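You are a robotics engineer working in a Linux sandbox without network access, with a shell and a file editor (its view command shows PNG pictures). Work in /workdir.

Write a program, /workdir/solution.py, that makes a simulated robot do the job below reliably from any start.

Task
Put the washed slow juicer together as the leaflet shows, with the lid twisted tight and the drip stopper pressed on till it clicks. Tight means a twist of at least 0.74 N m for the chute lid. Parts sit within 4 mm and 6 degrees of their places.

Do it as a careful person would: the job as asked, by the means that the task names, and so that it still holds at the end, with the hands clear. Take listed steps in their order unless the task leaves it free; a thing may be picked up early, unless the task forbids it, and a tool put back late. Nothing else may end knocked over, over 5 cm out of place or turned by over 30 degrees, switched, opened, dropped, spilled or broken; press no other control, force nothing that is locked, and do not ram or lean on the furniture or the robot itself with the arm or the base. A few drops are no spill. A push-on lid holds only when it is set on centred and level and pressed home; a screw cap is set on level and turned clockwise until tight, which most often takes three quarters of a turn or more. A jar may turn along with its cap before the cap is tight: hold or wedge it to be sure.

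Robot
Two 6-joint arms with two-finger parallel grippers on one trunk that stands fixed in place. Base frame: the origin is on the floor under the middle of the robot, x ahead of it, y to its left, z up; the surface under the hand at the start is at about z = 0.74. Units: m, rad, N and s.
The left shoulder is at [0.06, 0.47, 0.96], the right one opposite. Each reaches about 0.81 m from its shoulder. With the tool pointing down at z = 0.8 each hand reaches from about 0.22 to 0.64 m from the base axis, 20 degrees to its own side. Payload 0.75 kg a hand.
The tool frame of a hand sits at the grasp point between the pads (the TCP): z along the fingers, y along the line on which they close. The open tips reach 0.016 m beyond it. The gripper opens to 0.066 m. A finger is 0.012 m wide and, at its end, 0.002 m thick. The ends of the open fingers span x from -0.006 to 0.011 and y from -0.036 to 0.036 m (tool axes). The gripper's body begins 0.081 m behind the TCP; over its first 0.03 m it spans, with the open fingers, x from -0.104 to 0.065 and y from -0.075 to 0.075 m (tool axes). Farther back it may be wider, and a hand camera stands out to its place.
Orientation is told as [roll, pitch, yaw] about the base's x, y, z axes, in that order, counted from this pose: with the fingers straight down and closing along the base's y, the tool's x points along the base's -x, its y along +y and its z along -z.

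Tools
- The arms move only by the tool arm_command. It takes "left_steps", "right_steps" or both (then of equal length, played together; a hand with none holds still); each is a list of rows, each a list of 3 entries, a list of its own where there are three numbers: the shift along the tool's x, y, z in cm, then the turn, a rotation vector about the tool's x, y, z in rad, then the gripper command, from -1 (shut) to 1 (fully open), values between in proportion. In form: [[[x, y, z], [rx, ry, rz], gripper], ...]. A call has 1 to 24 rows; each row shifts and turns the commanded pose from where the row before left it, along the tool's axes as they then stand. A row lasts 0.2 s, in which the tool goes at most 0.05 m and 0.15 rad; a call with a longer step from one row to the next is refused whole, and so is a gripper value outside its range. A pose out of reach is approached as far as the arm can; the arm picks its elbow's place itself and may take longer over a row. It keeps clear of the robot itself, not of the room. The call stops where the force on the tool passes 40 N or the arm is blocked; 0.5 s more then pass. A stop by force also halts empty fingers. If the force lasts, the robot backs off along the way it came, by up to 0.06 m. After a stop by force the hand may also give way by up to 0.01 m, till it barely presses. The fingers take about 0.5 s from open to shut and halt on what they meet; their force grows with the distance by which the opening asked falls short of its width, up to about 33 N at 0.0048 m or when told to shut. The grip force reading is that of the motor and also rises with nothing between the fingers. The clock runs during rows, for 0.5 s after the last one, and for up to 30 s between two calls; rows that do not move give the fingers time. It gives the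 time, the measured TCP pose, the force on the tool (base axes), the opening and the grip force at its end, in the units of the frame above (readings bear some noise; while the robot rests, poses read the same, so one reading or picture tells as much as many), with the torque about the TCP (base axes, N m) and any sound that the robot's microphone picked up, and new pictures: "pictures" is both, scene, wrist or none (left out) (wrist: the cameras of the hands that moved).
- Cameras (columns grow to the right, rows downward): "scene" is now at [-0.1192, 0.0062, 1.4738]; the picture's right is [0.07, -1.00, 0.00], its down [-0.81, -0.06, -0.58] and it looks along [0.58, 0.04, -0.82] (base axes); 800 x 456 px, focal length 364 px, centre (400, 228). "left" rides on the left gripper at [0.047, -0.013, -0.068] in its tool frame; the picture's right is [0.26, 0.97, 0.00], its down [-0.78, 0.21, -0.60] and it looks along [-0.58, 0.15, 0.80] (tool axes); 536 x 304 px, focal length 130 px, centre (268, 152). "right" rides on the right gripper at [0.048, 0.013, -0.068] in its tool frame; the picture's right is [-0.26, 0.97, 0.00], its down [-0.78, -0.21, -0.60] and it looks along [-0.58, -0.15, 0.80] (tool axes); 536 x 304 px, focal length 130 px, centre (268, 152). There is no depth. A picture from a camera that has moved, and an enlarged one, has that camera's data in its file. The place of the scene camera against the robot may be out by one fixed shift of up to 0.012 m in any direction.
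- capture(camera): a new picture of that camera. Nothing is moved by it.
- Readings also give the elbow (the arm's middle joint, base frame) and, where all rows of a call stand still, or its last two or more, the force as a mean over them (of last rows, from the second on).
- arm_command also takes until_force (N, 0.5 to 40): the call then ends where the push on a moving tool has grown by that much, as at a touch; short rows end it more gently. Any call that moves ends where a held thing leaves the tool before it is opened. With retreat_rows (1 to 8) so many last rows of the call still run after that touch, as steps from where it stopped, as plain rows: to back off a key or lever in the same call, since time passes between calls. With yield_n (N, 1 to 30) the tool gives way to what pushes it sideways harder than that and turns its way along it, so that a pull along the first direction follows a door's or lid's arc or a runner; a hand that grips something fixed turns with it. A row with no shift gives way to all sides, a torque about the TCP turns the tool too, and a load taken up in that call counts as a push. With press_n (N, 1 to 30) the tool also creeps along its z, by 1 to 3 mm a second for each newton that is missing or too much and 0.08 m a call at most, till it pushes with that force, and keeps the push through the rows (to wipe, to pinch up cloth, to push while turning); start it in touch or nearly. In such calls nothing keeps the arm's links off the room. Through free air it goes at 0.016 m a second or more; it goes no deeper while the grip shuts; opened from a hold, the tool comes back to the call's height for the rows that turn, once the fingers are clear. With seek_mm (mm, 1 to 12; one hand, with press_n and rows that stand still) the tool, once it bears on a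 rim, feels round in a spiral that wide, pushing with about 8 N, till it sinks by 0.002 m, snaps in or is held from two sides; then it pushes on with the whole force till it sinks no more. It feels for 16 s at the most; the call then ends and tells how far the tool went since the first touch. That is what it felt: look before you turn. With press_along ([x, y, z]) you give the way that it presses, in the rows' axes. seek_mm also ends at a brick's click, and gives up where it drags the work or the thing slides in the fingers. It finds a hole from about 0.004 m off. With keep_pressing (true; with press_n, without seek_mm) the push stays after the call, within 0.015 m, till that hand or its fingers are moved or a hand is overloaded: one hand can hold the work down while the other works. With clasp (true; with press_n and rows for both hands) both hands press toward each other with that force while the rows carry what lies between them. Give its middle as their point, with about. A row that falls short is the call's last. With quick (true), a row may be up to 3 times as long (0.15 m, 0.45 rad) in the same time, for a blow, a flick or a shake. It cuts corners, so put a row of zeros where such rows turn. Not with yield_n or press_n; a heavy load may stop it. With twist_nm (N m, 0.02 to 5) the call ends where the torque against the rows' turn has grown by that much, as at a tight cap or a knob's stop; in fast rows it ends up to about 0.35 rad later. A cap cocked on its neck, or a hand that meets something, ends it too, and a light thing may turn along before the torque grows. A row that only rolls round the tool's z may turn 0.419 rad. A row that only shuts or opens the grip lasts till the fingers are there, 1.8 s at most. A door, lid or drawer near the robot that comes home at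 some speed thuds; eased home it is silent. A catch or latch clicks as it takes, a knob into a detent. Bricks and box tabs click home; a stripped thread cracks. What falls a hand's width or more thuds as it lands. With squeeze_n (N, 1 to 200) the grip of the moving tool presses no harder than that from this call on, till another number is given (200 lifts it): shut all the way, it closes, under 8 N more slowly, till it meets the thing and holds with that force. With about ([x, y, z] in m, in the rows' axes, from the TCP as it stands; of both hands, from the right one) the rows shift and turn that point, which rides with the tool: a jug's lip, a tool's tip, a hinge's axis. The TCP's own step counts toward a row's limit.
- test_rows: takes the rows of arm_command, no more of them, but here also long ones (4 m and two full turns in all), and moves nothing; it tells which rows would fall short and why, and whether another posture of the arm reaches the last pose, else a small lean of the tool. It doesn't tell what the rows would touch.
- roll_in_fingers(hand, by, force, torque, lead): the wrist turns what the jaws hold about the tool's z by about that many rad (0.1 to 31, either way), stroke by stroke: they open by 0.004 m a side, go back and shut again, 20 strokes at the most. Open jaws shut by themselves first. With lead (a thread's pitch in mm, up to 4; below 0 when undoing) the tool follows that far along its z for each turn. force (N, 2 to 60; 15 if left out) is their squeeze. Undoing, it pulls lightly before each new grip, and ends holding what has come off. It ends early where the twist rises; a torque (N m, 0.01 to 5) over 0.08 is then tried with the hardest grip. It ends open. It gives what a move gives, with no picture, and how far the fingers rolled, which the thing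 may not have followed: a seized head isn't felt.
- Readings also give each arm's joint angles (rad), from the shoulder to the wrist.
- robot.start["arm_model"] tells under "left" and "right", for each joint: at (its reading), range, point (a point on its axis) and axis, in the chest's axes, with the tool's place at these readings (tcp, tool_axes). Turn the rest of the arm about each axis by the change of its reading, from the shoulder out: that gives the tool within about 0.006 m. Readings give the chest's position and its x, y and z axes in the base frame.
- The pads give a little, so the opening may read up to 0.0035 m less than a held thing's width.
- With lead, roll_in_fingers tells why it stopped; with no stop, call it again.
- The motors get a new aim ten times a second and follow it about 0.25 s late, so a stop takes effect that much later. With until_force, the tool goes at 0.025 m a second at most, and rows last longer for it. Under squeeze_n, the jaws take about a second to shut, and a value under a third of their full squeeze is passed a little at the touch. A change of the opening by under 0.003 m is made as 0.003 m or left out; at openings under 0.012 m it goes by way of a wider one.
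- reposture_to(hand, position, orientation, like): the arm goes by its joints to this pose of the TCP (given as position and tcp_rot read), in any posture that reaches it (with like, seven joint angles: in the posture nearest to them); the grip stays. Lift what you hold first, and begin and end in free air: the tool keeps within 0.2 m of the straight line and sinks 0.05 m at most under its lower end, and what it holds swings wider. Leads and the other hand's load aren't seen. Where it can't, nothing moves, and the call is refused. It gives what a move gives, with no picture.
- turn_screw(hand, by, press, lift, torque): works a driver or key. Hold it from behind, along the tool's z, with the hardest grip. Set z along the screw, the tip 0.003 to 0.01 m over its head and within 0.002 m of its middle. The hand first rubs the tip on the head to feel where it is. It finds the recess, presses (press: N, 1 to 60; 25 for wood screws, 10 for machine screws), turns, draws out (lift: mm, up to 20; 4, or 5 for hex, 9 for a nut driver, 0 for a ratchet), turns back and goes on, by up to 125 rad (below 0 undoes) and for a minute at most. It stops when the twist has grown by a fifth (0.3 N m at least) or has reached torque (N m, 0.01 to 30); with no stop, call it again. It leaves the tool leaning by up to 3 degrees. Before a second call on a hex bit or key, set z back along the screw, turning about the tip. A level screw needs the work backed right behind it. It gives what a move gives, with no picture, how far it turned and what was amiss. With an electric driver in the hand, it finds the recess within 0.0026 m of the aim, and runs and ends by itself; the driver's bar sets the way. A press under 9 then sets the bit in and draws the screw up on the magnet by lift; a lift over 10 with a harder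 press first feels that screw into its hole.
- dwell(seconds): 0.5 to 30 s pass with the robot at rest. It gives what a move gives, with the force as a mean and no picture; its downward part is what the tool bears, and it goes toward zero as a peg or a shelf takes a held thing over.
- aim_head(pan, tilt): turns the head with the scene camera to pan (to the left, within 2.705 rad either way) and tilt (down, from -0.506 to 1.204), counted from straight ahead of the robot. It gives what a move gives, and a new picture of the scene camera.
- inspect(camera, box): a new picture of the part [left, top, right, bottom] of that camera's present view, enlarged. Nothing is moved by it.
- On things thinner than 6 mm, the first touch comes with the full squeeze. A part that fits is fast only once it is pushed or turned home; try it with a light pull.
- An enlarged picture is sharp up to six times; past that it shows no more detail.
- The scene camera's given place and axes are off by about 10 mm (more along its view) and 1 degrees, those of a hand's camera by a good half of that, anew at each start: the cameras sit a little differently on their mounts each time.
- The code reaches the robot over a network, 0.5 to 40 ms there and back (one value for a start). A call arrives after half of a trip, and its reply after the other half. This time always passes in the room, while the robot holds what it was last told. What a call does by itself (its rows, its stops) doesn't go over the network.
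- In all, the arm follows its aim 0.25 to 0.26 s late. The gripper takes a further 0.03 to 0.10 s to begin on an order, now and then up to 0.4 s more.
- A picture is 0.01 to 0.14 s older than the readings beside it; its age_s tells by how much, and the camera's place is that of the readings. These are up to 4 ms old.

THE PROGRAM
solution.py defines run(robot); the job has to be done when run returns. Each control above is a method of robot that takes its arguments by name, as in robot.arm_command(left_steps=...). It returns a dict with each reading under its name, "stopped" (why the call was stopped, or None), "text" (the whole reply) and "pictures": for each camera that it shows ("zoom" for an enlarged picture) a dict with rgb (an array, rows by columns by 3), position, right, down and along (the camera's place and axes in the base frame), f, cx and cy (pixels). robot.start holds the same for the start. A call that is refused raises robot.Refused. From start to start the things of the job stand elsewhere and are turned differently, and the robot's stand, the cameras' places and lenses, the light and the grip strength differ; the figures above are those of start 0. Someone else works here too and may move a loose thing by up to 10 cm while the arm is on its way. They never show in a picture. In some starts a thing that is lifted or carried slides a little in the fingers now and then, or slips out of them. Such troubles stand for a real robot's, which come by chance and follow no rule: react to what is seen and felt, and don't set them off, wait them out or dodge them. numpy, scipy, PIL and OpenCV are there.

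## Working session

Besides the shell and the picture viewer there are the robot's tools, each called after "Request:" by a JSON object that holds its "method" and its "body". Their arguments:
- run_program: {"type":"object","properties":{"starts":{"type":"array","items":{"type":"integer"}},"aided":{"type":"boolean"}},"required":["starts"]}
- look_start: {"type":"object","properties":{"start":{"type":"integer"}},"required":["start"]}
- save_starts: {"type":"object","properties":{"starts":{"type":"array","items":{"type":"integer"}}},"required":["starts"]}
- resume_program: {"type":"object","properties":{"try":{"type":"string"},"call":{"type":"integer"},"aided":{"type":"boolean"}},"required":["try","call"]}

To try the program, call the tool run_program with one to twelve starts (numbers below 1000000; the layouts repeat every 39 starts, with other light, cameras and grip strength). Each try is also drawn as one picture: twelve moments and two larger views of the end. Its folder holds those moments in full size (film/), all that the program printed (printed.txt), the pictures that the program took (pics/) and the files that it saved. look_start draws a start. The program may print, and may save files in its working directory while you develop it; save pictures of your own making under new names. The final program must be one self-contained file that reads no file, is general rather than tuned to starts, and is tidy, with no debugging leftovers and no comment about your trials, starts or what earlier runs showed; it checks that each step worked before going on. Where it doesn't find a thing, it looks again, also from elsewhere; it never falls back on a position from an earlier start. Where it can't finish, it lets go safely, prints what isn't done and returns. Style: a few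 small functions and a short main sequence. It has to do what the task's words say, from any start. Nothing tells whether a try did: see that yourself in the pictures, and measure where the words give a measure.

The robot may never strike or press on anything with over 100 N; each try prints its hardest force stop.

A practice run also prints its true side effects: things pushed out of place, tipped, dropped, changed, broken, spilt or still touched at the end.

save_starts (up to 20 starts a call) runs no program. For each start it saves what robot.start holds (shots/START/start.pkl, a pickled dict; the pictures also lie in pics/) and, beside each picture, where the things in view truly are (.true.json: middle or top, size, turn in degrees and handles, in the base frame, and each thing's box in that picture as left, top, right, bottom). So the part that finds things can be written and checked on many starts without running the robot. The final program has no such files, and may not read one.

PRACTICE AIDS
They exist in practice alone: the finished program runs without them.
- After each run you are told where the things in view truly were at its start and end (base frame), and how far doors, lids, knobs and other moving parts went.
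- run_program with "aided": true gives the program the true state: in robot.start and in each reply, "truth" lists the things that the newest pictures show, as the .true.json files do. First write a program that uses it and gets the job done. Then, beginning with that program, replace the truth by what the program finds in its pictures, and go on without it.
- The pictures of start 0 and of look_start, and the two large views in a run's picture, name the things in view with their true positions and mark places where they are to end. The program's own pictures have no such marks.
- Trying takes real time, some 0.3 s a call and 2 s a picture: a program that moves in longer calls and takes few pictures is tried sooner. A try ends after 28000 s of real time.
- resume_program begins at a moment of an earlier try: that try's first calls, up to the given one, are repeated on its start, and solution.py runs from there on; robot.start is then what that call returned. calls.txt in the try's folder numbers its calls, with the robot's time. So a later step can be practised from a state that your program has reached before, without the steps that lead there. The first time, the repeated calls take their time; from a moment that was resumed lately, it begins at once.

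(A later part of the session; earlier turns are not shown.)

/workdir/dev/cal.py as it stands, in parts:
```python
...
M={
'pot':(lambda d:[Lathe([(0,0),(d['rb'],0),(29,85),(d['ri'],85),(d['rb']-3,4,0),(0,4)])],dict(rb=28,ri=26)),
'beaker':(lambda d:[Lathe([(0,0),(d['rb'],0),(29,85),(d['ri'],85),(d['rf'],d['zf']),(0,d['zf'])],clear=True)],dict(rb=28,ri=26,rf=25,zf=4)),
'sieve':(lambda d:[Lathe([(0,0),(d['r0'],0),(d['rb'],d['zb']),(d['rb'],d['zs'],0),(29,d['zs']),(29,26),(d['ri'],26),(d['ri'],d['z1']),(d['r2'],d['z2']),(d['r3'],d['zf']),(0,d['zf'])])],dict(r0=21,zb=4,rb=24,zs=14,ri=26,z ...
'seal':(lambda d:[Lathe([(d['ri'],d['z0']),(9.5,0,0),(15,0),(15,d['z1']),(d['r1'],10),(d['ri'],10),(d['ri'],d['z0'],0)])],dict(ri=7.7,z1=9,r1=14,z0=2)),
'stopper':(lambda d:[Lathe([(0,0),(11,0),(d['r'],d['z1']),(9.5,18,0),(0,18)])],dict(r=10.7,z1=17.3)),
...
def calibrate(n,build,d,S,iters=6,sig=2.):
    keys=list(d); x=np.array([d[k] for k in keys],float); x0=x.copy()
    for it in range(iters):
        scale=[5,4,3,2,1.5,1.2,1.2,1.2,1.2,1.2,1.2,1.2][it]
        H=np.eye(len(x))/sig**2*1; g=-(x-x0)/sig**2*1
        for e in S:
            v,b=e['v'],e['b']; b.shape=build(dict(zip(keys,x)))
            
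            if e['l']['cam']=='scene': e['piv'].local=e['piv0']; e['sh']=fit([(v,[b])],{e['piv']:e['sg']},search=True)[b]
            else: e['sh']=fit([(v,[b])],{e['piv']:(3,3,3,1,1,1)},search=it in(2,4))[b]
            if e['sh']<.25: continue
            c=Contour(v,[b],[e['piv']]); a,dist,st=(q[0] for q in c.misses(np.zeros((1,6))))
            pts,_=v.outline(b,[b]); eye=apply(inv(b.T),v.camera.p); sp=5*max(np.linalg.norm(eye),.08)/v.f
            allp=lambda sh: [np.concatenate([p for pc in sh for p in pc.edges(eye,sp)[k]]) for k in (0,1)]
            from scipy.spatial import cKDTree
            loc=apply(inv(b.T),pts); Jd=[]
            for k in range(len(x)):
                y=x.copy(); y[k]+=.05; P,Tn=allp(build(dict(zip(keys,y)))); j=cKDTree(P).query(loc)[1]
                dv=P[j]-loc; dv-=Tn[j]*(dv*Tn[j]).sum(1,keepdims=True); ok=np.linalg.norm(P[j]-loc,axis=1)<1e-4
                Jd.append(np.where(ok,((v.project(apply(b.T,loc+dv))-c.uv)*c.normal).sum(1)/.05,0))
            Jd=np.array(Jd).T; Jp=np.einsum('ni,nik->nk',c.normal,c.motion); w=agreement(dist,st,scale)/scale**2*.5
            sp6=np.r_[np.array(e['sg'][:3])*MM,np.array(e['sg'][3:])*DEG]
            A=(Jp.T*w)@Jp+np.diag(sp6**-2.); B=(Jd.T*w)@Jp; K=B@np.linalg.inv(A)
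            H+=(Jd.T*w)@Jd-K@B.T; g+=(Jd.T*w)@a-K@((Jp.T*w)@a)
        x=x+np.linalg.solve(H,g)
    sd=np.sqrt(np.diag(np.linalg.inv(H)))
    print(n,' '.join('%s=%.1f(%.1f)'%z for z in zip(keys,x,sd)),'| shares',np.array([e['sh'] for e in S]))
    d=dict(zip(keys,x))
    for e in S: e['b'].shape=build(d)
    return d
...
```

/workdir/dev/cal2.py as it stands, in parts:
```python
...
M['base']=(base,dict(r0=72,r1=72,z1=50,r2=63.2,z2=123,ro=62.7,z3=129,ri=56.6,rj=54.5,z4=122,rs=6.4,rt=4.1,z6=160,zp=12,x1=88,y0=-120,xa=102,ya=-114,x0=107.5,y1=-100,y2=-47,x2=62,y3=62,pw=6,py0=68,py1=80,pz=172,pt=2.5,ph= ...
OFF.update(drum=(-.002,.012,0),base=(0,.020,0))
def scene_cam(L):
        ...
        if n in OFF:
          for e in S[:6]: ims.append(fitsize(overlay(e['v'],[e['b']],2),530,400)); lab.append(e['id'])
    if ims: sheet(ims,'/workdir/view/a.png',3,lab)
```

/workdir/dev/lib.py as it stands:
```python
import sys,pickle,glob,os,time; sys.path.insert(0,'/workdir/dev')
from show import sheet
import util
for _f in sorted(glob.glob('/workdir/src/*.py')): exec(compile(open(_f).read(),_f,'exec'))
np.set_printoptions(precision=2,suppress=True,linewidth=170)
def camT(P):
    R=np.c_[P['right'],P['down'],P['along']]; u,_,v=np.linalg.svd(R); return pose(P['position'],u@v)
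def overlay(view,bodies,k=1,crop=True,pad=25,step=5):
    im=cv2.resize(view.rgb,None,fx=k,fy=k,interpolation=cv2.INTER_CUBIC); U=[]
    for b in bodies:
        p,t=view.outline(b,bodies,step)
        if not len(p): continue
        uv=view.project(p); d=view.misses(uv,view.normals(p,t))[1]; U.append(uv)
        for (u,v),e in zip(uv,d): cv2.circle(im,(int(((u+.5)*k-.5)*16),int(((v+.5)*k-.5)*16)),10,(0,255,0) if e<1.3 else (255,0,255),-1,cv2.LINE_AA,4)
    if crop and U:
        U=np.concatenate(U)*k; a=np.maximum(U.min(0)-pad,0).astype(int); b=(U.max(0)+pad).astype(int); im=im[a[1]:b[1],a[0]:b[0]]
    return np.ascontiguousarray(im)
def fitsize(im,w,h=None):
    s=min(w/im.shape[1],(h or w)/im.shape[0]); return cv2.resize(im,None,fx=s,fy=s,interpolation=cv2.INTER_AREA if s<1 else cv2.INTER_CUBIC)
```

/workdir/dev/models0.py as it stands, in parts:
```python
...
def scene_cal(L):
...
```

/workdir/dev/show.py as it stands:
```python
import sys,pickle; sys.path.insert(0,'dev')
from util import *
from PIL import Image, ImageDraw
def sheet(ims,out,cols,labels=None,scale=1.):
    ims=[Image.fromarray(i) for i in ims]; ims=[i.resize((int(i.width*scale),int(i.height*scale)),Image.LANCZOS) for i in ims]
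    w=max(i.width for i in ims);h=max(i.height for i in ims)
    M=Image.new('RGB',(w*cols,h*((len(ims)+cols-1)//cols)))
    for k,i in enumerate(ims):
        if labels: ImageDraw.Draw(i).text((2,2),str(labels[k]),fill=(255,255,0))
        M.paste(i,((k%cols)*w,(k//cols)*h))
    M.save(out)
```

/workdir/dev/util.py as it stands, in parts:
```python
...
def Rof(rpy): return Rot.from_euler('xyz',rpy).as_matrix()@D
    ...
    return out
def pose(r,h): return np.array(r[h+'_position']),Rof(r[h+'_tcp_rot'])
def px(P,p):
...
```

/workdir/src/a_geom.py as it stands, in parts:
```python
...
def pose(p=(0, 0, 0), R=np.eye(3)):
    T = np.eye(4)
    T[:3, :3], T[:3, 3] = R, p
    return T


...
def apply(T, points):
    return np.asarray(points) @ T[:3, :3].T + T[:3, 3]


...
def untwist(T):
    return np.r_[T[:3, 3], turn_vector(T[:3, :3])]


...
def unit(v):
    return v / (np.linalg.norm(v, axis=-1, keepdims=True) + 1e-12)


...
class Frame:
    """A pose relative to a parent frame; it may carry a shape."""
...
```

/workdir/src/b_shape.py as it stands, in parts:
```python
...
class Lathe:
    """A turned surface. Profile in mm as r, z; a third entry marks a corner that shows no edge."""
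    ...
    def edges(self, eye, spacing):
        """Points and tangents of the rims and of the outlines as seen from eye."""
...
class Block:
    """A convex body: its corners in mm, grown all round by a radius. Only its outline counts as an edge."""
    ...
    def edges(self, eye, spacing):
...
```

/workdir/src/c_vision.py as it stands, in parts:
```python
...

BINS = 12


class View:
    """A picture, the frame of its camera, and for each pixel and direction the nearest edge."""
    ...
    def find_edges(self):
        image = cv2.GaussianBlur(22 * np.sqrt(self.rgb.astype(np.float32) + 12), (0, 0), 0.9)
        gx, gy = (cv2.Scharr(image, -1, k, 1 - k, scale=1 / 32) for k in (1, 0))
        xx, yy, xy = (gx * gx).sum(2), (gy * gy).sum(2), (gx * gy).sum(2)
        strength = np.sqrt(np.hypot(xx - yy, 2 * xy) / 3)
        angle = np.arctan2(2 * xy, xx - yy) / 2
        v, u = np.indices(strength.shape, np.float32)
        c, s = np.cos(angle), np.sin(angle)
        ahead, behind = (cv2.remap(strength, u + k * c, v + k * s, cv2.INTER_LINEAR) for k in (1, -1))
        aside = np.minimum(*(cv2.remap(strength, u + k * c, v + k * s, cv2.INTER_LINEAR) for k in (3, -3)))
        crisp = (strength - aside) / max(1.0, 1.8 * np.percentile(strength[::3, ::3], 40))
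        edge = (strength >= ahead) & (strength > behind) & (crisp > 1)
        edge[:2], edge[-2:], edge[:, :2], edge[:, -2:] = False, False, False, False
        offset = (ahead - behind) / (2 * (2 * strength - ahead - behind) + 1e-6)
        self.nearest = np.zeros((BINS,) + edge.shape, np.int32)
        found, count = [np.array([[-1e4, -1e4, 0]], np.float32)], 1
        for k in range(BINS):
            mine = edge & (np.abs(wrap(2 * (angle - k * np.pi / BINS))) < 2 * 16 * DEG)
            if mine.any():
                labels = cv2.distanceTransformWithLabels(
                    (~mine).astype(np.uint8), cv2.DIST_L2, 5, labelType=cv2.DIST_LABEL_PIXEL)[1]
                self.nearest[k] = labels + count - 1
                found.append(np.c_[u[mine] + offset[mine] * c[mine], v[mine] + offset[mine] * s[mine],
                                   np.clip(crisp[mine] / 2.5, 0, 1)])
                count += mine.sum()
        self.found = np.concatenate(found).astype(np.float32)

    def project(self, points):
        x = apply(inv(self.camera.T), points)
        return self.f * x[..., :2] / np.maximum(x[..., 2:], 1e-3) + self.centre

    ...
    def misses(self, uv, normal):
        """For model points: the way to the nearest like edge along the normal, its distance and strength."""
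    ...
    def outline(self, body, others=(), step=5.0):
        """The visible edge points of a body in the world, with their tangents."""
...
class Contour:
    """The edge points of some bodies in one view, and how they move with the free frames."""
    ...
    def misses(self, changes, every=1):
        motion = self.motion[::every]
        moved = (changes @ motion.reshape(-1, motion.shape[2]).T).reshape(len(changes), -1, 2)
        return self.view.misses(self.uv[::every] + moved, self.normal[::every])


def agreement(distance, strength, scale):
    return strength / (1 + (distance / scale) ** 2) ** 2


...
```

View /workdir/view/a.png

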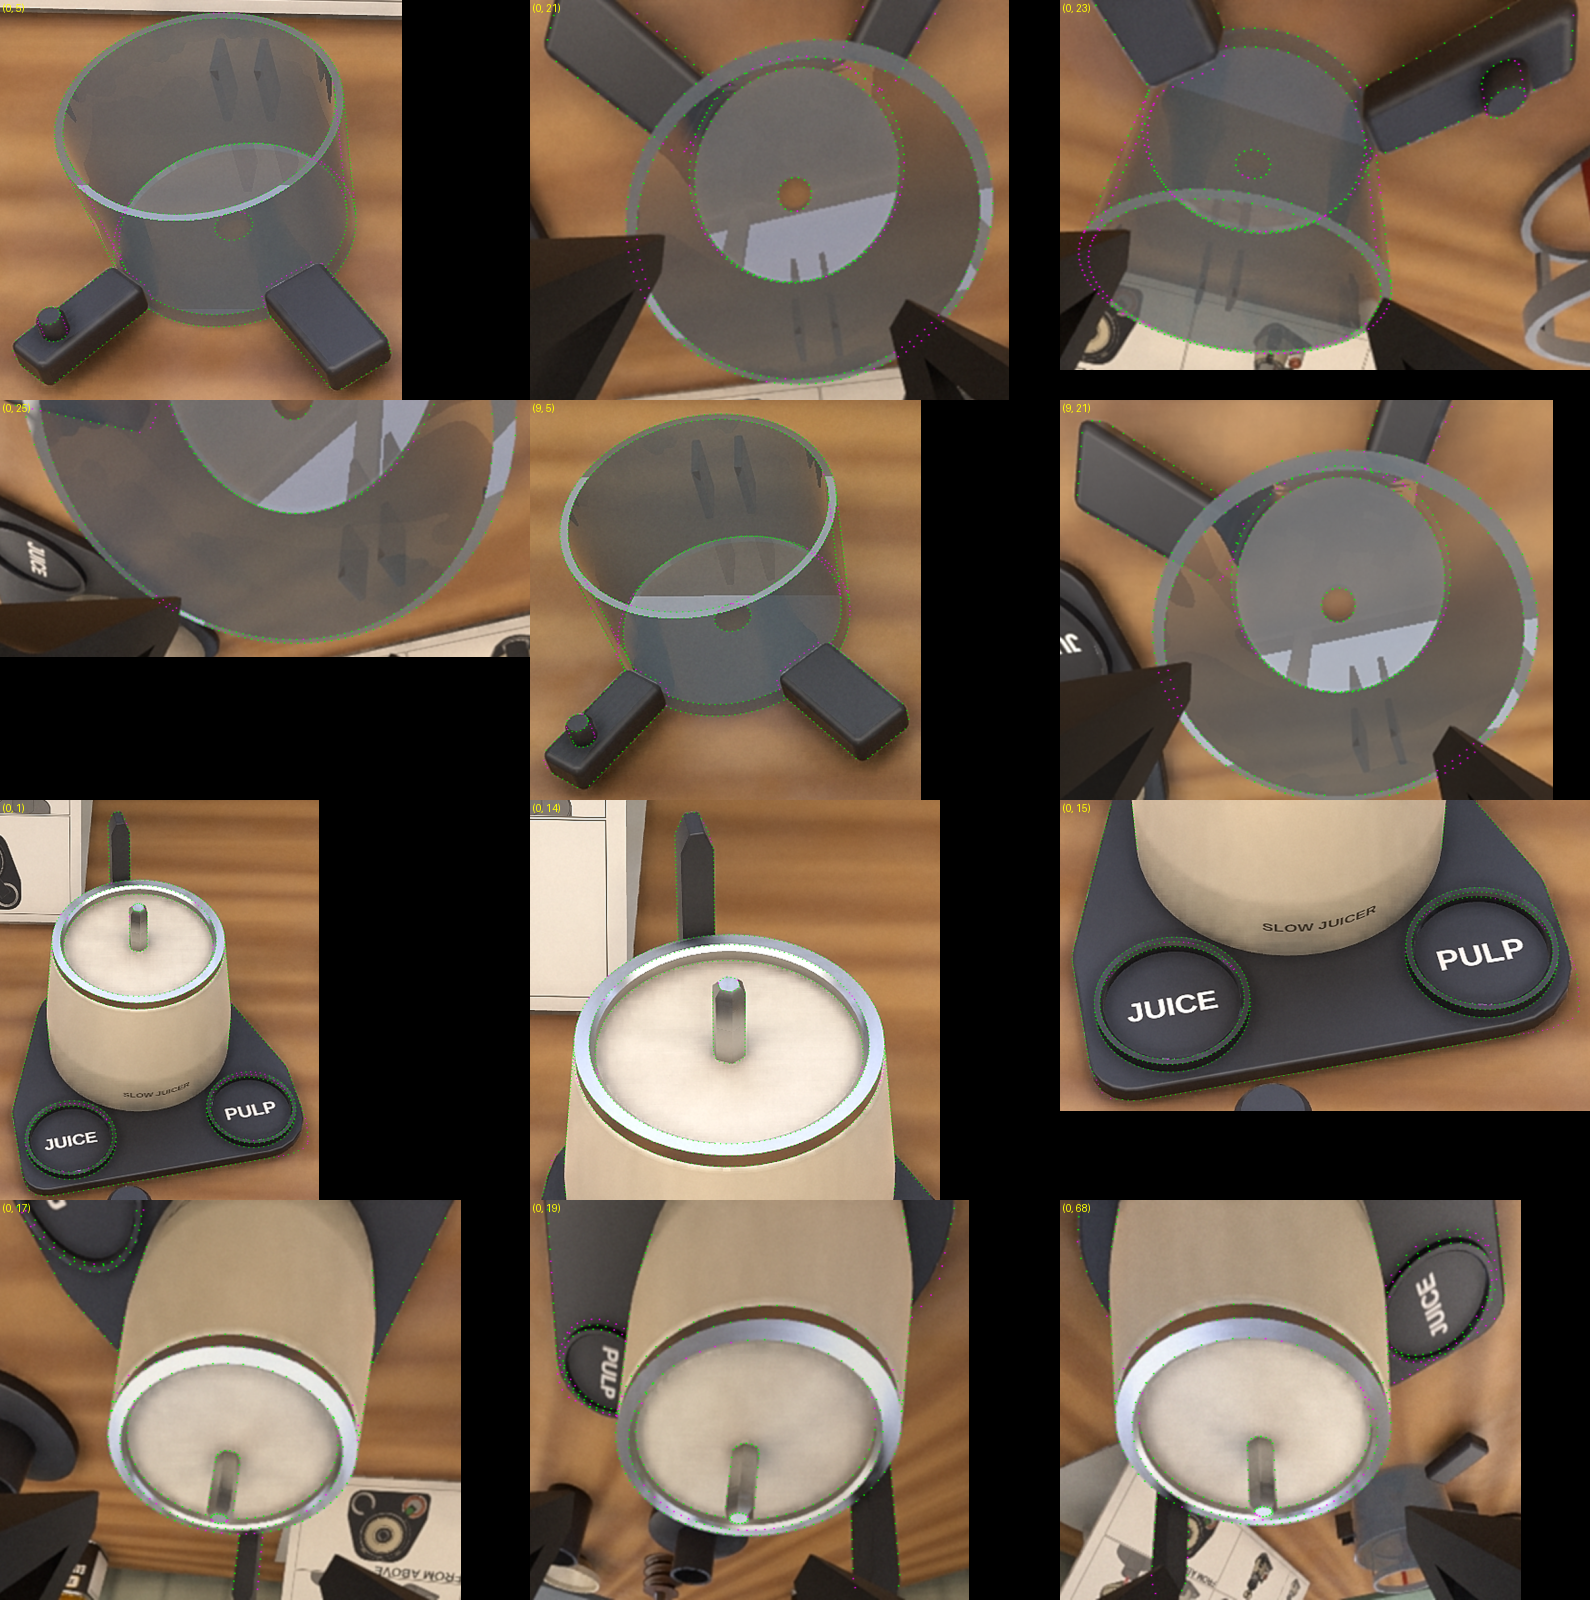

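```bash
cd /workdir; python3 - <<'EOF'
s=open('src/c_vision.py').read()
s=s.replace("image = cv2.GaussianBlur(22 * np.sqrt(self.rgb.astype(np.float32) + 12), (0, 0), 0.9)","image = cv2.GaussianBlur(255 * (self.rgb.astype(np.float32) / 255) ** GAMMA, (0, 0), 0.9)")
s=s.replace("""        crisp = (strength - aside) / max(1.0, 1.8 * np.percentile(strength[::3, ::3], 40))
""","""        gain = 11 / np.sqrt(image.mean(2) + 12)
        crisp = gain * (strength - aside) / max(1.0, 1.8 * np.percentile((gain * strength)[::3, ::3], 40))
""").replace("BINS = 12\n","BINS = 12\nGAMMA = float(__import__('os').environ.get('GAMMA',1))\n")
open('src/c_vision.py','w').write(s)
EOF
cd dev; export OMP_NUM_THREADS=1 OPENBLAS_NUM_THREADS=1; for g in 1 1.6; do GAMMA=$g python3 -c "import cal2" | cut -d% -f2; done
```

```text
 [('beaker', (0.21)), ('pot', (0.64)), ('sieve', (0.25)), ('seal', (-0.14)), ('cage', (-0.01)), ('basket', (0.62)), ('hopper', (0.16)), ('lid', (0.36))]
 [('beaker', (0.35)), ('pot', (0.67)), ('sieve', (0.32)), ('seal', (-0.35)), ('cage', (0.02)), ('basket', (0.69)), ('hopper', (0.17)), ('lid', (0.44))]
 [('beaker', (0.31)), ('pot', (0.48)), ('sieve', (0.27)), ('seal', (0.09)), ('cage', (0.02)), ('basket', (0.57)), ('hopper', (0.21)), ('lid', (0.46))]
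 [('beaker', (0.21)), ('pot', (0.63)), ('sieve', (0.26)), ('seal', (0.08)), ('cage', (-0.01)), ('basket', (0.62)), ('hopper', (0.15)), ('lid', (0.35))]
 [('beaker', (0.32)), ('pot', (0.66)), ('sieve', (0.32)), ('seal', (-0.26)), ('cage', (0.01)), ('basket', (0.68)), ('hopper', (0.16)), ('lid', (0.42))]
 [('beaker', (0.29)), ('pot', (-0.09)), ('sieve', (0.19)), ('seal', (0.18)), ('cage', (0.02)), ('basket', (0.55)), ('hopper', (0.2)), ('lid', (0.45))]
```

```bash
cd /workdir; python3 - <<'EOF'
s=open('src/c_vision.py').read()
s=s.replace("255 * (self.rgb.astype(np.float32) / 255) ** GAMMA","self.rgb.astype(np.float32)").replace("GAMMA = float(__import__('os').environ.get('GAMMA',1))\n","")
open('src/c_vision.py','w').write(s)
s=open('dev/cal2.py').read()
s=s.replace("OFF.update(drum=(-.002,.012,0),base=(0,.020,0))","""OFF.update(drum=(-.002,.0112,0),base=(0,.023,0))
M['base']=(base,dict(pickle.load(open('dims_base.pkl','rb')),sj=31.5,si=31.5,so=34,sz=18,zp=12))
M['drum']=(drum,dict(pickle.load(open('dims_drum.pkl','rb')),pr=5.5))
M['pot']=(lambda d:[Lathe([(0,0),(d['rb'],0),(d['ro'],d['h']),(d['ri'],d['h']),(26,4,0),(0,4)])],dict(rb=29,ri=26,ro=29,h=85))
M['basket']=(lambda d:[Lathe([(d['rh'],0),(d['rb'],0),(d['r0'],d['z0']),(d['ro'],d['z1']),(d['rt'],d['h']),(d['ri'],d['h']),(d['rj'],d['z1']),(d['rf'],d['z2']),(d['rg'],d['zf']),(d['rh'],d['zf']),(d['rh'],0,0)])],dict(rh=20,rb=43,r0=44,z0=10,ro=48,z1=56,ri=45.6,rj=45,rf=41,rg=40.5,z2=10,zf=3.5,rt=48.8,h=68))
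M['lid']=(lambda d:[Lathe([(0,12),(62,12,0),(62,0,0),(d['r0'],0),(d['r1'],d['z1']),(d['rc'],d['z2']),(d['ro'],d['h']),(d['ri'],d['h']),(d['ri'],12,0)])],dict(r0=65,r1=65,h=75,z1=15,z2=15.5,rc=25.5,ro=25.5,ri=22))
""")
s=s.replace("for e in S[:6]: ims.append(fitsize(overlay(e['v'],[e['b']],2),530,400))","for e in [e for e in S if e['l']['cam']!='scene'][1:4]: ims.append(fitsize(overlay(e['v'],[e['b']],2),530,400))")
open('dev/cal2.py','w').write(s)
EOF
cd dev; export OMP_NUM_THREADS=1 OPENBLAS_NUM_THREADS=1; python3 cal2.py pot basket lid drum > o1.txt & python3 cal2.py base | tail -n +4; wait; tail -n +4 o1.txt
python3 - <<'EOF'
from lib import *
L=pickle.load(open('/workdir/runs/006_start0/log.pkl','rb'))
I=[i for i,l in enumerate(L) if l['tag']=='finger']; print([(i,L[i]['cam'],L[i]['r'][L[i]['cam']+'_grip_width']) for i in I])
I=I[:6:2]+I[1:6:2]
sheet([(255*(L[i]['rgb']/255)**.5).astype(np.uint8) for i in I],'/workdir/view/b.png',3,I)
EOF
```

```text
base r0=71.7(3.0) r1=72.2(0.3) z1=50.4(2.7) r2=63.6(0.1) z2=121.5(0.2) ro=63.1(0.0) z3=127.3(0.2) ri=56.9(0.0) rj=54.7(0.1) z4=120.3(0.2) rs=6.5(0.1) rt=4.1(0.1) z6=158.1(0.2) zp=12.5(0.3) x1=93.2(1.3) y0=-122.9(0.2) xa=104.0(0.4) ya=-118.9(0.9) x0=107.2(0.1) y1=-107.3(1.6) y2=-49.8(0.4) x2=70.5(0.3) y3=54.2(0.7) pw=6.8(0.1) py0=64.2(0.3) py1=77.3(0.3) pz=172.1(0.7) pt=2.9(0.3) ph=182.1(0.4) so=34.0(0.0) si=31.4(0.0) sj=33.1(0.1) sz=18.3(0.3) sx=69.9(0.0) sy=-87.4(0.1) | shares [0.93 0.97 0.94 0.91 0.82 0.83 0.93 0.92 0.97 0.92 0.92 0.84 0.81 0.95 0.88 0.97 0.94 0.9  0.8  0.81 0.92]
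  scene offsets [array([0.37, 0.51, 0.27]), array([0.42, 0.58, 0.27]), array([0.42, 0.53, 0.32]), array([-0.13,  0.88,  0.06]), array([-0.08,  0.65,  0.16]), array([-0.08,  0.82,  0.1 ]), array([0.66, 0.68, 0.17]), array([ 0.69,  1.08, -0.22]), array([0.68, 0.67, 0.1 ])]
pot rb=29.1(0.1) ri=26.0(0.1) ro=29.0(0.0) h=83.0(0.1) | shares [0.98 0.87 0.97 0.78 0.99 0.87 0.91 0.95 0.98]
  scene offsets [array([0.55, 1.14, 0.4 ]), array([1.06, 0.41, 0.23]), array([-0.5 ,  0.81,  0.37])]
basket rh=19.8(0.1) rb=43.0(0.1) r0=44.2(0.1) z0=9.2(0.2) ro=47.9(0.1) z1=55.6(0.2) ri=45.4(0.0) rj=44.6(0.1) rf=41.0(0.2) rg=40.3(0.1) z2=9.3(0.3) zf=3.5(0.2) rt=48.8(0.0) h=67.4(0.1) | shares [0.98 0.72 0.72 0.89 0.98 0.93 0.93 0.9  0.97 0.54 0.94 0.76]
  scene offsets [array([0.26, 0.25, 0.12]), array([0.08, 0.51, 0.01]), array([ 0.45, -0.12,  0.16])]
lid r0=64.8(0.1) r1=64.8(0.1) h=74.9(0.2) z1=14.8(0.2) z2=16.1(0.2) rc=25.4(0.1) ro=25.5(0.1) ri=22.2(0.1) | shares [0.98 0.91 0.92 0.91 0.94 0.95]
  scene offsets [array([-0.07,  0.04,  0.12]), array([-0.13, -0.41, -0.09]), array([-0.13, -0.08, -0.2 ])]
drum rh=8.4(0.1) rb=54.1(0.0) ro=60.1(0.0) h=78.3(0.1) ri=56.7(0.0) rf=50.6(0.0) zf=4.2(0.1) a1=-128.9(0.3) a2=-50.9(0.2) e1=109.2(0.2) e2=109.0(0.2) w1=8.8(0.2) w2=12.3(0.1) b1=10.3(0.4) t1=18.4(0.4) b2=10.3(0.3) t2=20.0(0.3) pr=4.7(0.1) pz=32.7(0.3) pd=95.0(0.1) | shares [0.85 0.79 0.67 0.91 0.86 0.84 0.76 0.76 0.84 0.74 0.7  0.7 ]
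  scene offsets [array([-0.27,  0.03,  0.32]), array([ 0.09, -0.18,  0.04]), array([-0.26,  0.03, -0.  ])]
[(56, 'left', 0.066), (57, 'left', 0.066), (58, 'left', 0.033), (59, 'left', 0.033), (60, 'left', 0.0099), (61, 'left', 0.0099), (107, 'right', 0.066), (108, 'right', 0.066), (109, 'right', 0.033), (110, 'right', 0.033), (111, 'right', 0.0099), (112, 'right', 0.0099)]
```

View /workdir/view/b.png

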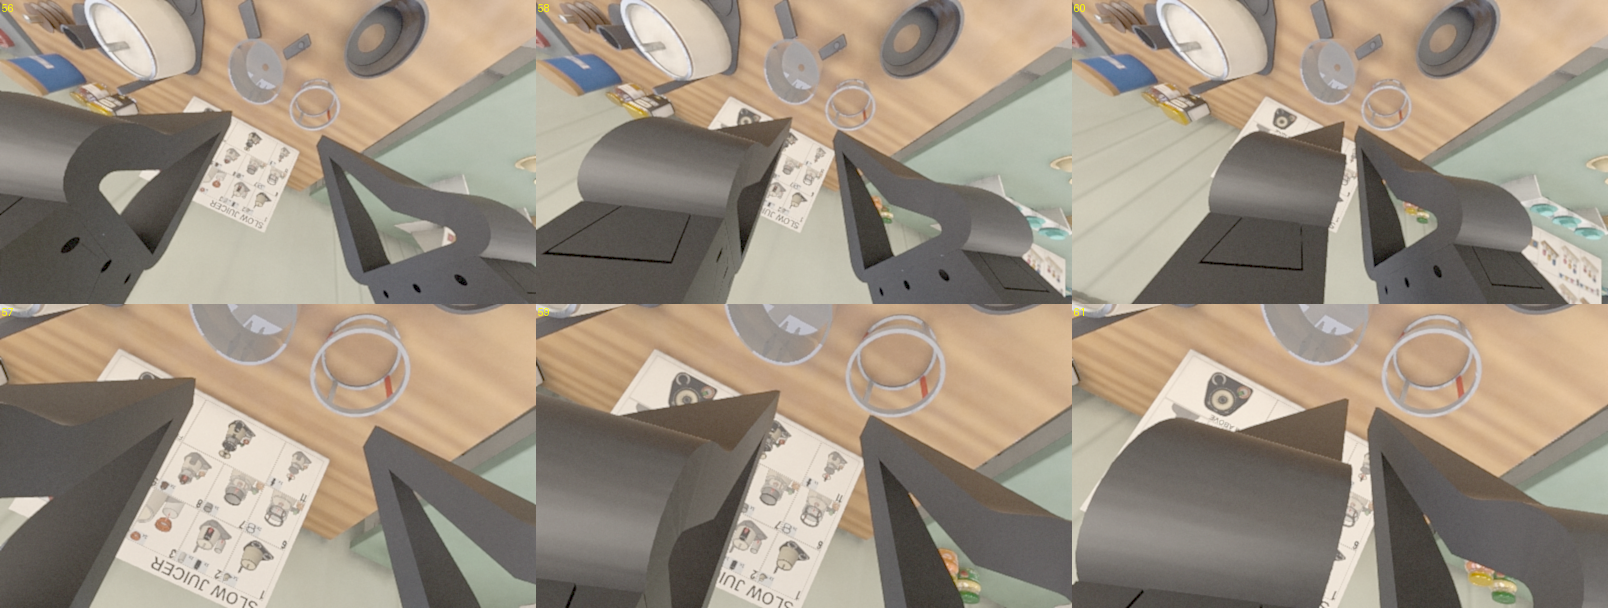

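```bash
cd /workdir/dev; cat > cal3.py <<'EOF'
from lib import *
from scipy.spatial import cKDTree
def calibrate(groups,setshape,d,scales,sig=3.,searches=(0,2,4)):
    keys=list(d); x=np.array([d[k] for k in keys],float); x0=x.copy()
    for it,scale in enumerate(scales):
        H=np.eye(len(x))/sig**2; g=-(x-x0)/sig**2; shares=[]
        for sights,free,init in groups:
            setshape(dict(zip(keys,x)))
            for f in free: f.local=init[f]
            sh=fit(sights,free); shares.append(np.mean(list(sh.values())) if sh else 0)
            JD=[];JP=[];A=[];W=[]
            for v,bodies in sights:
              for b in bodies:
                setshape(dict(zip(keys,x)))
                old=v.blockers; v.blockers=old+bodies
                c=Contour(v,[b],free); pts,_=v.outline(b,[b]); v.blockers=old
                if not len(pts): continue
                a,dist,st=(q[0] for q in c.misses(np.zeros((1,6*len(free)))))
                eye=apply(inv(b.T),v.camera.p); sp=5*max(np.linalg.norm(eye),.08)/v.f; loc=apply(inv(b.T),pts); Jd=[]
                for k in range(len(x)):
                    y=x.copy(); y[k]+=.05; setshape(dict(zip(keys,y)))
                    E=[pc.edges(eye,sp) for pc in b.shape]; P,Tn=[np.concatenate([p for e in E for p in e[m]]) for m in (0,1)]; j=cKDTree(P).query(loc)[1]
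                    dv=P[j]-loc; dv-=Tn[j]*(dv*Tn[j]).sum(1,keepdims=True); ok=np.linalg.norm(dv,axis=1)<1.5e-4
                    Jd.append(np.where(ok,((v.project(apply(b.T,loc+dv))-c.uv)*c.normal).sum(1)/.05,0))
                JD.append(np.array(Jd).T); JP.append(np.einsum('ni,nik->nk',c.normal,c.motion)); A.append(a); W.append(agreement(dist,st,scale)/scale**2*.5)
            Jd,Jp,a,w=map(np.concatenate,(JD,JP,A,W))
            sp6=np.concatenate([np.r_[np.array(s[:3])*MM,np.array(s[3:])*DEG] for s in free.values()])+1e-7
            off=np.concatenate([untwist(inv(init[f])@f.local) for f in free])
            A=(Jp.T*w)@Jp+np.diag(sp6**-2.); B=(Jd.T*w)@Jp; K=B@np.linalg.inv(A)
            H+=(Jd.T*w)@Jd-K@B.T; g+=(Jd.T*w)@a-K@((Jp.T*w)@a-off/sp6**2)
        x=x+np.linalg.solve(H,g)
    sd=np.sqrt(np.diag(np.linalg.inv(H)))
    print(' '.join('%s=%.1f(%.1f)'%z for z in zip(keys,x,sd)),'| shares',np.array(shares))
    d=dict(zip(keys,x)); setshape(d); return d
def toolT(r,h): return pose(r[h+'_position'],util.Rof(r[h+'_tcp_rot']))
EOF
cat > calf.py <<'EOF'
from cal3 import *
def finger(d,s):
    c=[(d['t0'],0,16),(d['t1'],0,16),(d['t0'],d['yt'],16),(d['t1'],d['yt'],16),(d['a'],0,-30),(d['a'],d['ya'],-30),(d['b'],0,-30),(d['b'],d['yb'],-30)]
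    k=[(x,y,z) for x,z in ((d['a']+.5,-29.5),(d['b']-.5,-29.5),(36,-44),(38,-54),(33,-82),(-18,-82)) for y in (0.5,26 if z<-30 else 15)]
    return [Block(np.array(c)*[1,s,1]),Block(np.array(k)*[1,s,1],shown=False)]
d=dict(t0=-3,t1=3,yt=2,a=-12,ya=15,b=22,yb=15)
G=[];F=[]
for st in (0,9,13):
    L=pickle.load(open(f'/workdir/runs/006_start{st}/log.pkl','rb'))
    for h in ('left','right'):
        ls=[l for l in L if l['tag']=='finger' and l['cam']==h and l['f']>140]; m=Frame(inv(toolT(ls[0]['r'],h))@camT(ls[0])); S=[]
        for l in ls[:2]:
            fs=[Frame(pose([0,s*l['r'][h+'_grip_width']/2,0])) for s in (1,-1)]; F+=list(zip(fs,(1,-1))); S.append((View(l,m),fs))
        G.append((S,{m:(4,4,4,.5,.5,.5)},{m:m.local}))
    del L
def setshape(d):
    sh={s:finger(d,s) for s in (1,-1)}
    for f,s in F: f.shape=sh[s]
if __name__=='__main__':
    setshape(d)
    if len(sys.argv)>1: d=calibrate(G,setshape,d,[12,8,6,4,3,2,1.5,1.5],4)
    for S,free,init in G:
        for m in free: print(untwist(inv(init[m])@m.local)*[1e3,1e3,1e3,57,57,57],init[m][:3,3]*1e3)
    sheet([overlay(v,b,1,False) for S,_,_ in G[:3] for v,b in S][::1],'/workdir/view/a.png',3)
EOF
export OMP_NUM_THREADS=1 OPENBLAS_NUM_THREADS=1; python3 - <<'EOF'
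from calf import *
# rays of hand-read tip corners in the left camera of start 0, at three openings
L=pickle.load(open('/workdir/runs/006_start0/log.pkl','rb'))
def tri(obs,s):
    A=np.zeros((3,3));b=np.zeros(3)
    for i,(u,v) in obs.items():
        l=L[i]; m=inv(toolT(l['r'],'left'))@camT(l); o=m[:3,3]-[0,s*l['r']['left_grip_width']/2,0]; dd=unit(m[:3,:3]@[(u-l['cx'])/l['f'],(v-l['cy'])/l['f'],1]); P=np.eye(3)-np.outer(dd,dd); A+=P;b+=P@o
    return np.linalg.solve(A,b)*1e3
print('near tip +x',tri({57:(195,75),59:(244,87),61:(277,95)},-1),'near tip -x',tri({57:(194,97),59:(242,108)},-1))
print('far tip +x',tri({57:(374,122),59:(331,113),61:(304,103)},1),'far tip -x',tri({57:(363,143),59:(324,133),61:(296,123)},1))
print('far hole apex',tri({57:(395,167),59:(343,154),61:(309,146)},1))
print('far base -x',tri({56:(352,281),58:(312,272),60:(288,266)},1),'far knuckle',tri({56:(490,232),58:(434,222),60:(391,214)},1))
EOF
```

```text
near tip +x [13.34  5.05 17.29] near tip -x [ 6.7   5.92 14.59]
far tip +x [12.14  5.12 17.89] far tip -x [ 3.85  4.97 16.78]
far hole apex [10.18  4.51 -6.12]
far base -x [-13.88   5.98 -54.94] far knuckle [ 29.55  12.47 -54.36]
```

```bash
cd /workdir/dev; export OMP_NUM_THREADS=1 OPENBLAS_NUM_THREADS=1; sed -i 's/d=dict(t0=-3,t1=3,yt=2,a=-12,ya=15,b=22,yb=15)/d=dict(t0=-2,t1=5,yt=2,a=-13,ya=15,b=22,yb=15)/' calf.py; python3 calf.py 1
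```

```text
t0=-1.2(1.3) t1=8.8(1.3) yt=1.5(0.4) a=-8.6(1.3) ya=15.0(4.0) b=18.5(1.3) yb=20.2(1.0) | shares [0.77 0.74 0.72 0.72 0.79 0.72]
[-5.46  3.49  0.7   0.22 -0.2  -0.65] [ 48.04 -12.49 -67.76]
[ 5.57 -1.66  2.01 -0.14  0.64 -0.04] [ 47.77  11.5  -68.51]
[-0.58 -6.38  7.31  0.   -0.29 -0.38] [ 47.48 -12.4  -67.81]
[-0.87  5.58 -4.63  0.03 -0.34  0.13] [ 46.37  12.16 -67.  ]
[ 5.44 -0.84  3.97  0.21 -0.62 -0.33] [ 47.76 -12.77 -67.78]
[ 0.91 -2.56  0.97  0.33 -0.34  0.18] [ 46.34  13.09 -67.64]
```

View /workdir/view/a.png

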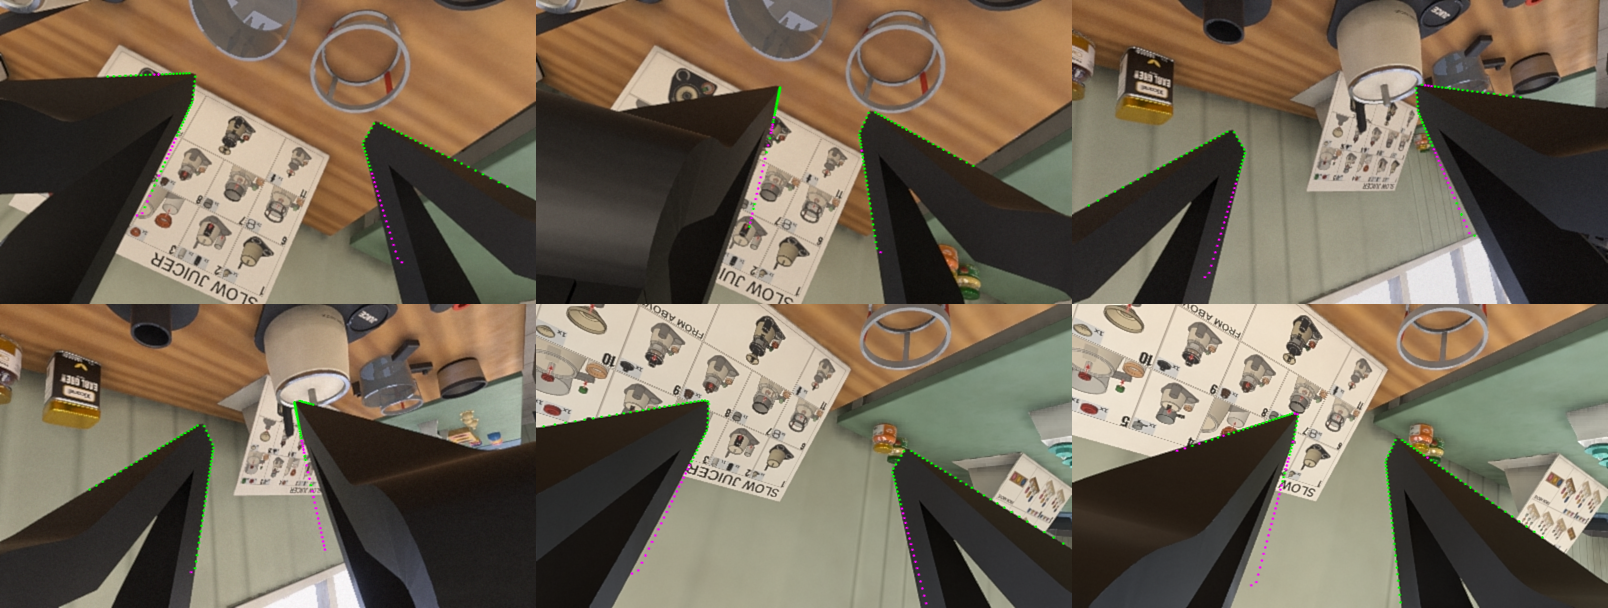

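```bash
cd /workdir/dev; export OMP_NUM_THREADS=1 OPENBLAS_NUM_THREADS=1; python3 - <<'EOF'
s=open('calf.py').read()
s=s.replace("c=[(d['t0'],0,16),(d['t1'],0,16),(d['t0'],d['yt'],16),(d['t1'],d['yt'],16),(d['a'],0,-30),(d['a'],d['ya'],-30),(d['b'],0,-30),(d['b'],d['yb'],-30)]",
"c=[(d['t0'],d['y0'],16),(d['t1'],d['y0'],16),(d['t0'],d['yt'],16),(d['t1'],d['yt'],16),(d['a'],d['yi'],-30),(d['a'],d['ya'],-30),(d['b'],d['yi'],-30),(d['b'],d['yb'],-30)]")
s=s.replace("d=dict(t0=-2,t1=5,yt=2,a=-13,ya=15,b=22,yb=15)","d=dict(t0=-2,t1=8,yt=1.5,a=-11,ya=19,b=18,yb=20,y0=0,yi=2)").replace("for y in (0.5,26 if z<-30 else 15)","for y in (d['yi']+1,28 if z<-30 else 15)")
s=s.replace("    sheet([overlay(v,b,1,False) for S,_,_ in G[:3] for v,b in S][::1]","    sheet([overlay(v,b,1,False) for S,_,_ in G[:3] for v,b in S][:3]")
open('calf.py','w').write(s)
EOF
python3 calf.py 1
python3 - <<'EOF'
from cal3 import *
from models0 import scene_cal
L=pickle.load(open('/workdir/runs/006_start0/log.pkl','rb'))
cam,V,_=scene_cal(L)
fin=lambda s:Block(np.array([(-2,0,16),(8,0,16),(-2,2,16),(8,2,16),(-11,2,-30),(-11,20,-30),(18,2,-30),(18,20,-30),(30,4,-45),(30,30,-45),(33,4,-56),(33,32,-56),(26,4,-81),(26,32,-81),(-18,4,-81),(-18,32,-81)])*[1,s,1]+[0,33*s,0])
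shape=[fin(1),fin(-1),Block(box((-25,30),(-75,75),(-108,-81))),Block(box((39,63),(-25,0),(-84,-64))),Block(box((-110,-60),(-22,22),(-135,-95))),Block(box((-25,25),(-25,25),(-215,-108)))]
ims=[]
for l in L:
    if l['tag']=='hand left':
        v=View(l,cam); b=Frame(toolT(l['r'],'left'),shape=shape[:2]); fit([(v,[b])],{b:(8,8,8,2,2,2)}); b.shape=shape
        im=(255*(l['rgb']/255)**.6).astype(np.uint8).copy()
        for k,pc in enumerate(shape):
            uv=v.project(apply(b.T,pc.corners)); cv2.polylines(im,[cv2.convexHull(uv.astype(np.int32))],True,[(0,255,0),(0,255,0),(255,0,255),(255,255,0),(0,255,255),(255,0,0)][k],1)
        ims.append(im[:,130:670])
sheet(ims,'/workdir/view/b.png',3)
EOF
```

```text
t0=-0.1(1.3) t1=9.8(1.3) yt=1.7(0.4) a=-16.5(1.3) ya=19.0(4.0) b=19.0(1.3) yb=22.0(0.8) y0=-0.0(0.1) yi=4.5(0.2) | shares [0.93 0.96 0.97 0.95 0.96 0.95]
[-5.83  2.87 -0.11  0.3   0.05 -0.53] [ 48.04 -12.49 -67.76]
[ 5.76 -2.58  1.29 -0.22  0.46 -0.11] [ 47.77  11.5  -68.51]
[-0.05 -7.38  6.4  -0.17 -0.51 -0.34] [ 47.48 -12.4  -67.81]
[-1.9   5.25 -5.55  0.22  0.11  0.14] [ 46.37  12.16 -67.  ]
[ 3.82 -2.08  3.28 -0.05  0.36 -0.26] [ 47.76 -12.77 -67.78]
[ 0.59 -3.31  0.09  0.33 -0.25  0.11] [ 46.34  13.09 -67.64]
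cam [-7.32  3.58 10.68  0.41  0.17  0.06] [0.81 0.87 0.98 0.94 0.95 0.98 0.99 0.92] res [0.21 0.63]
```

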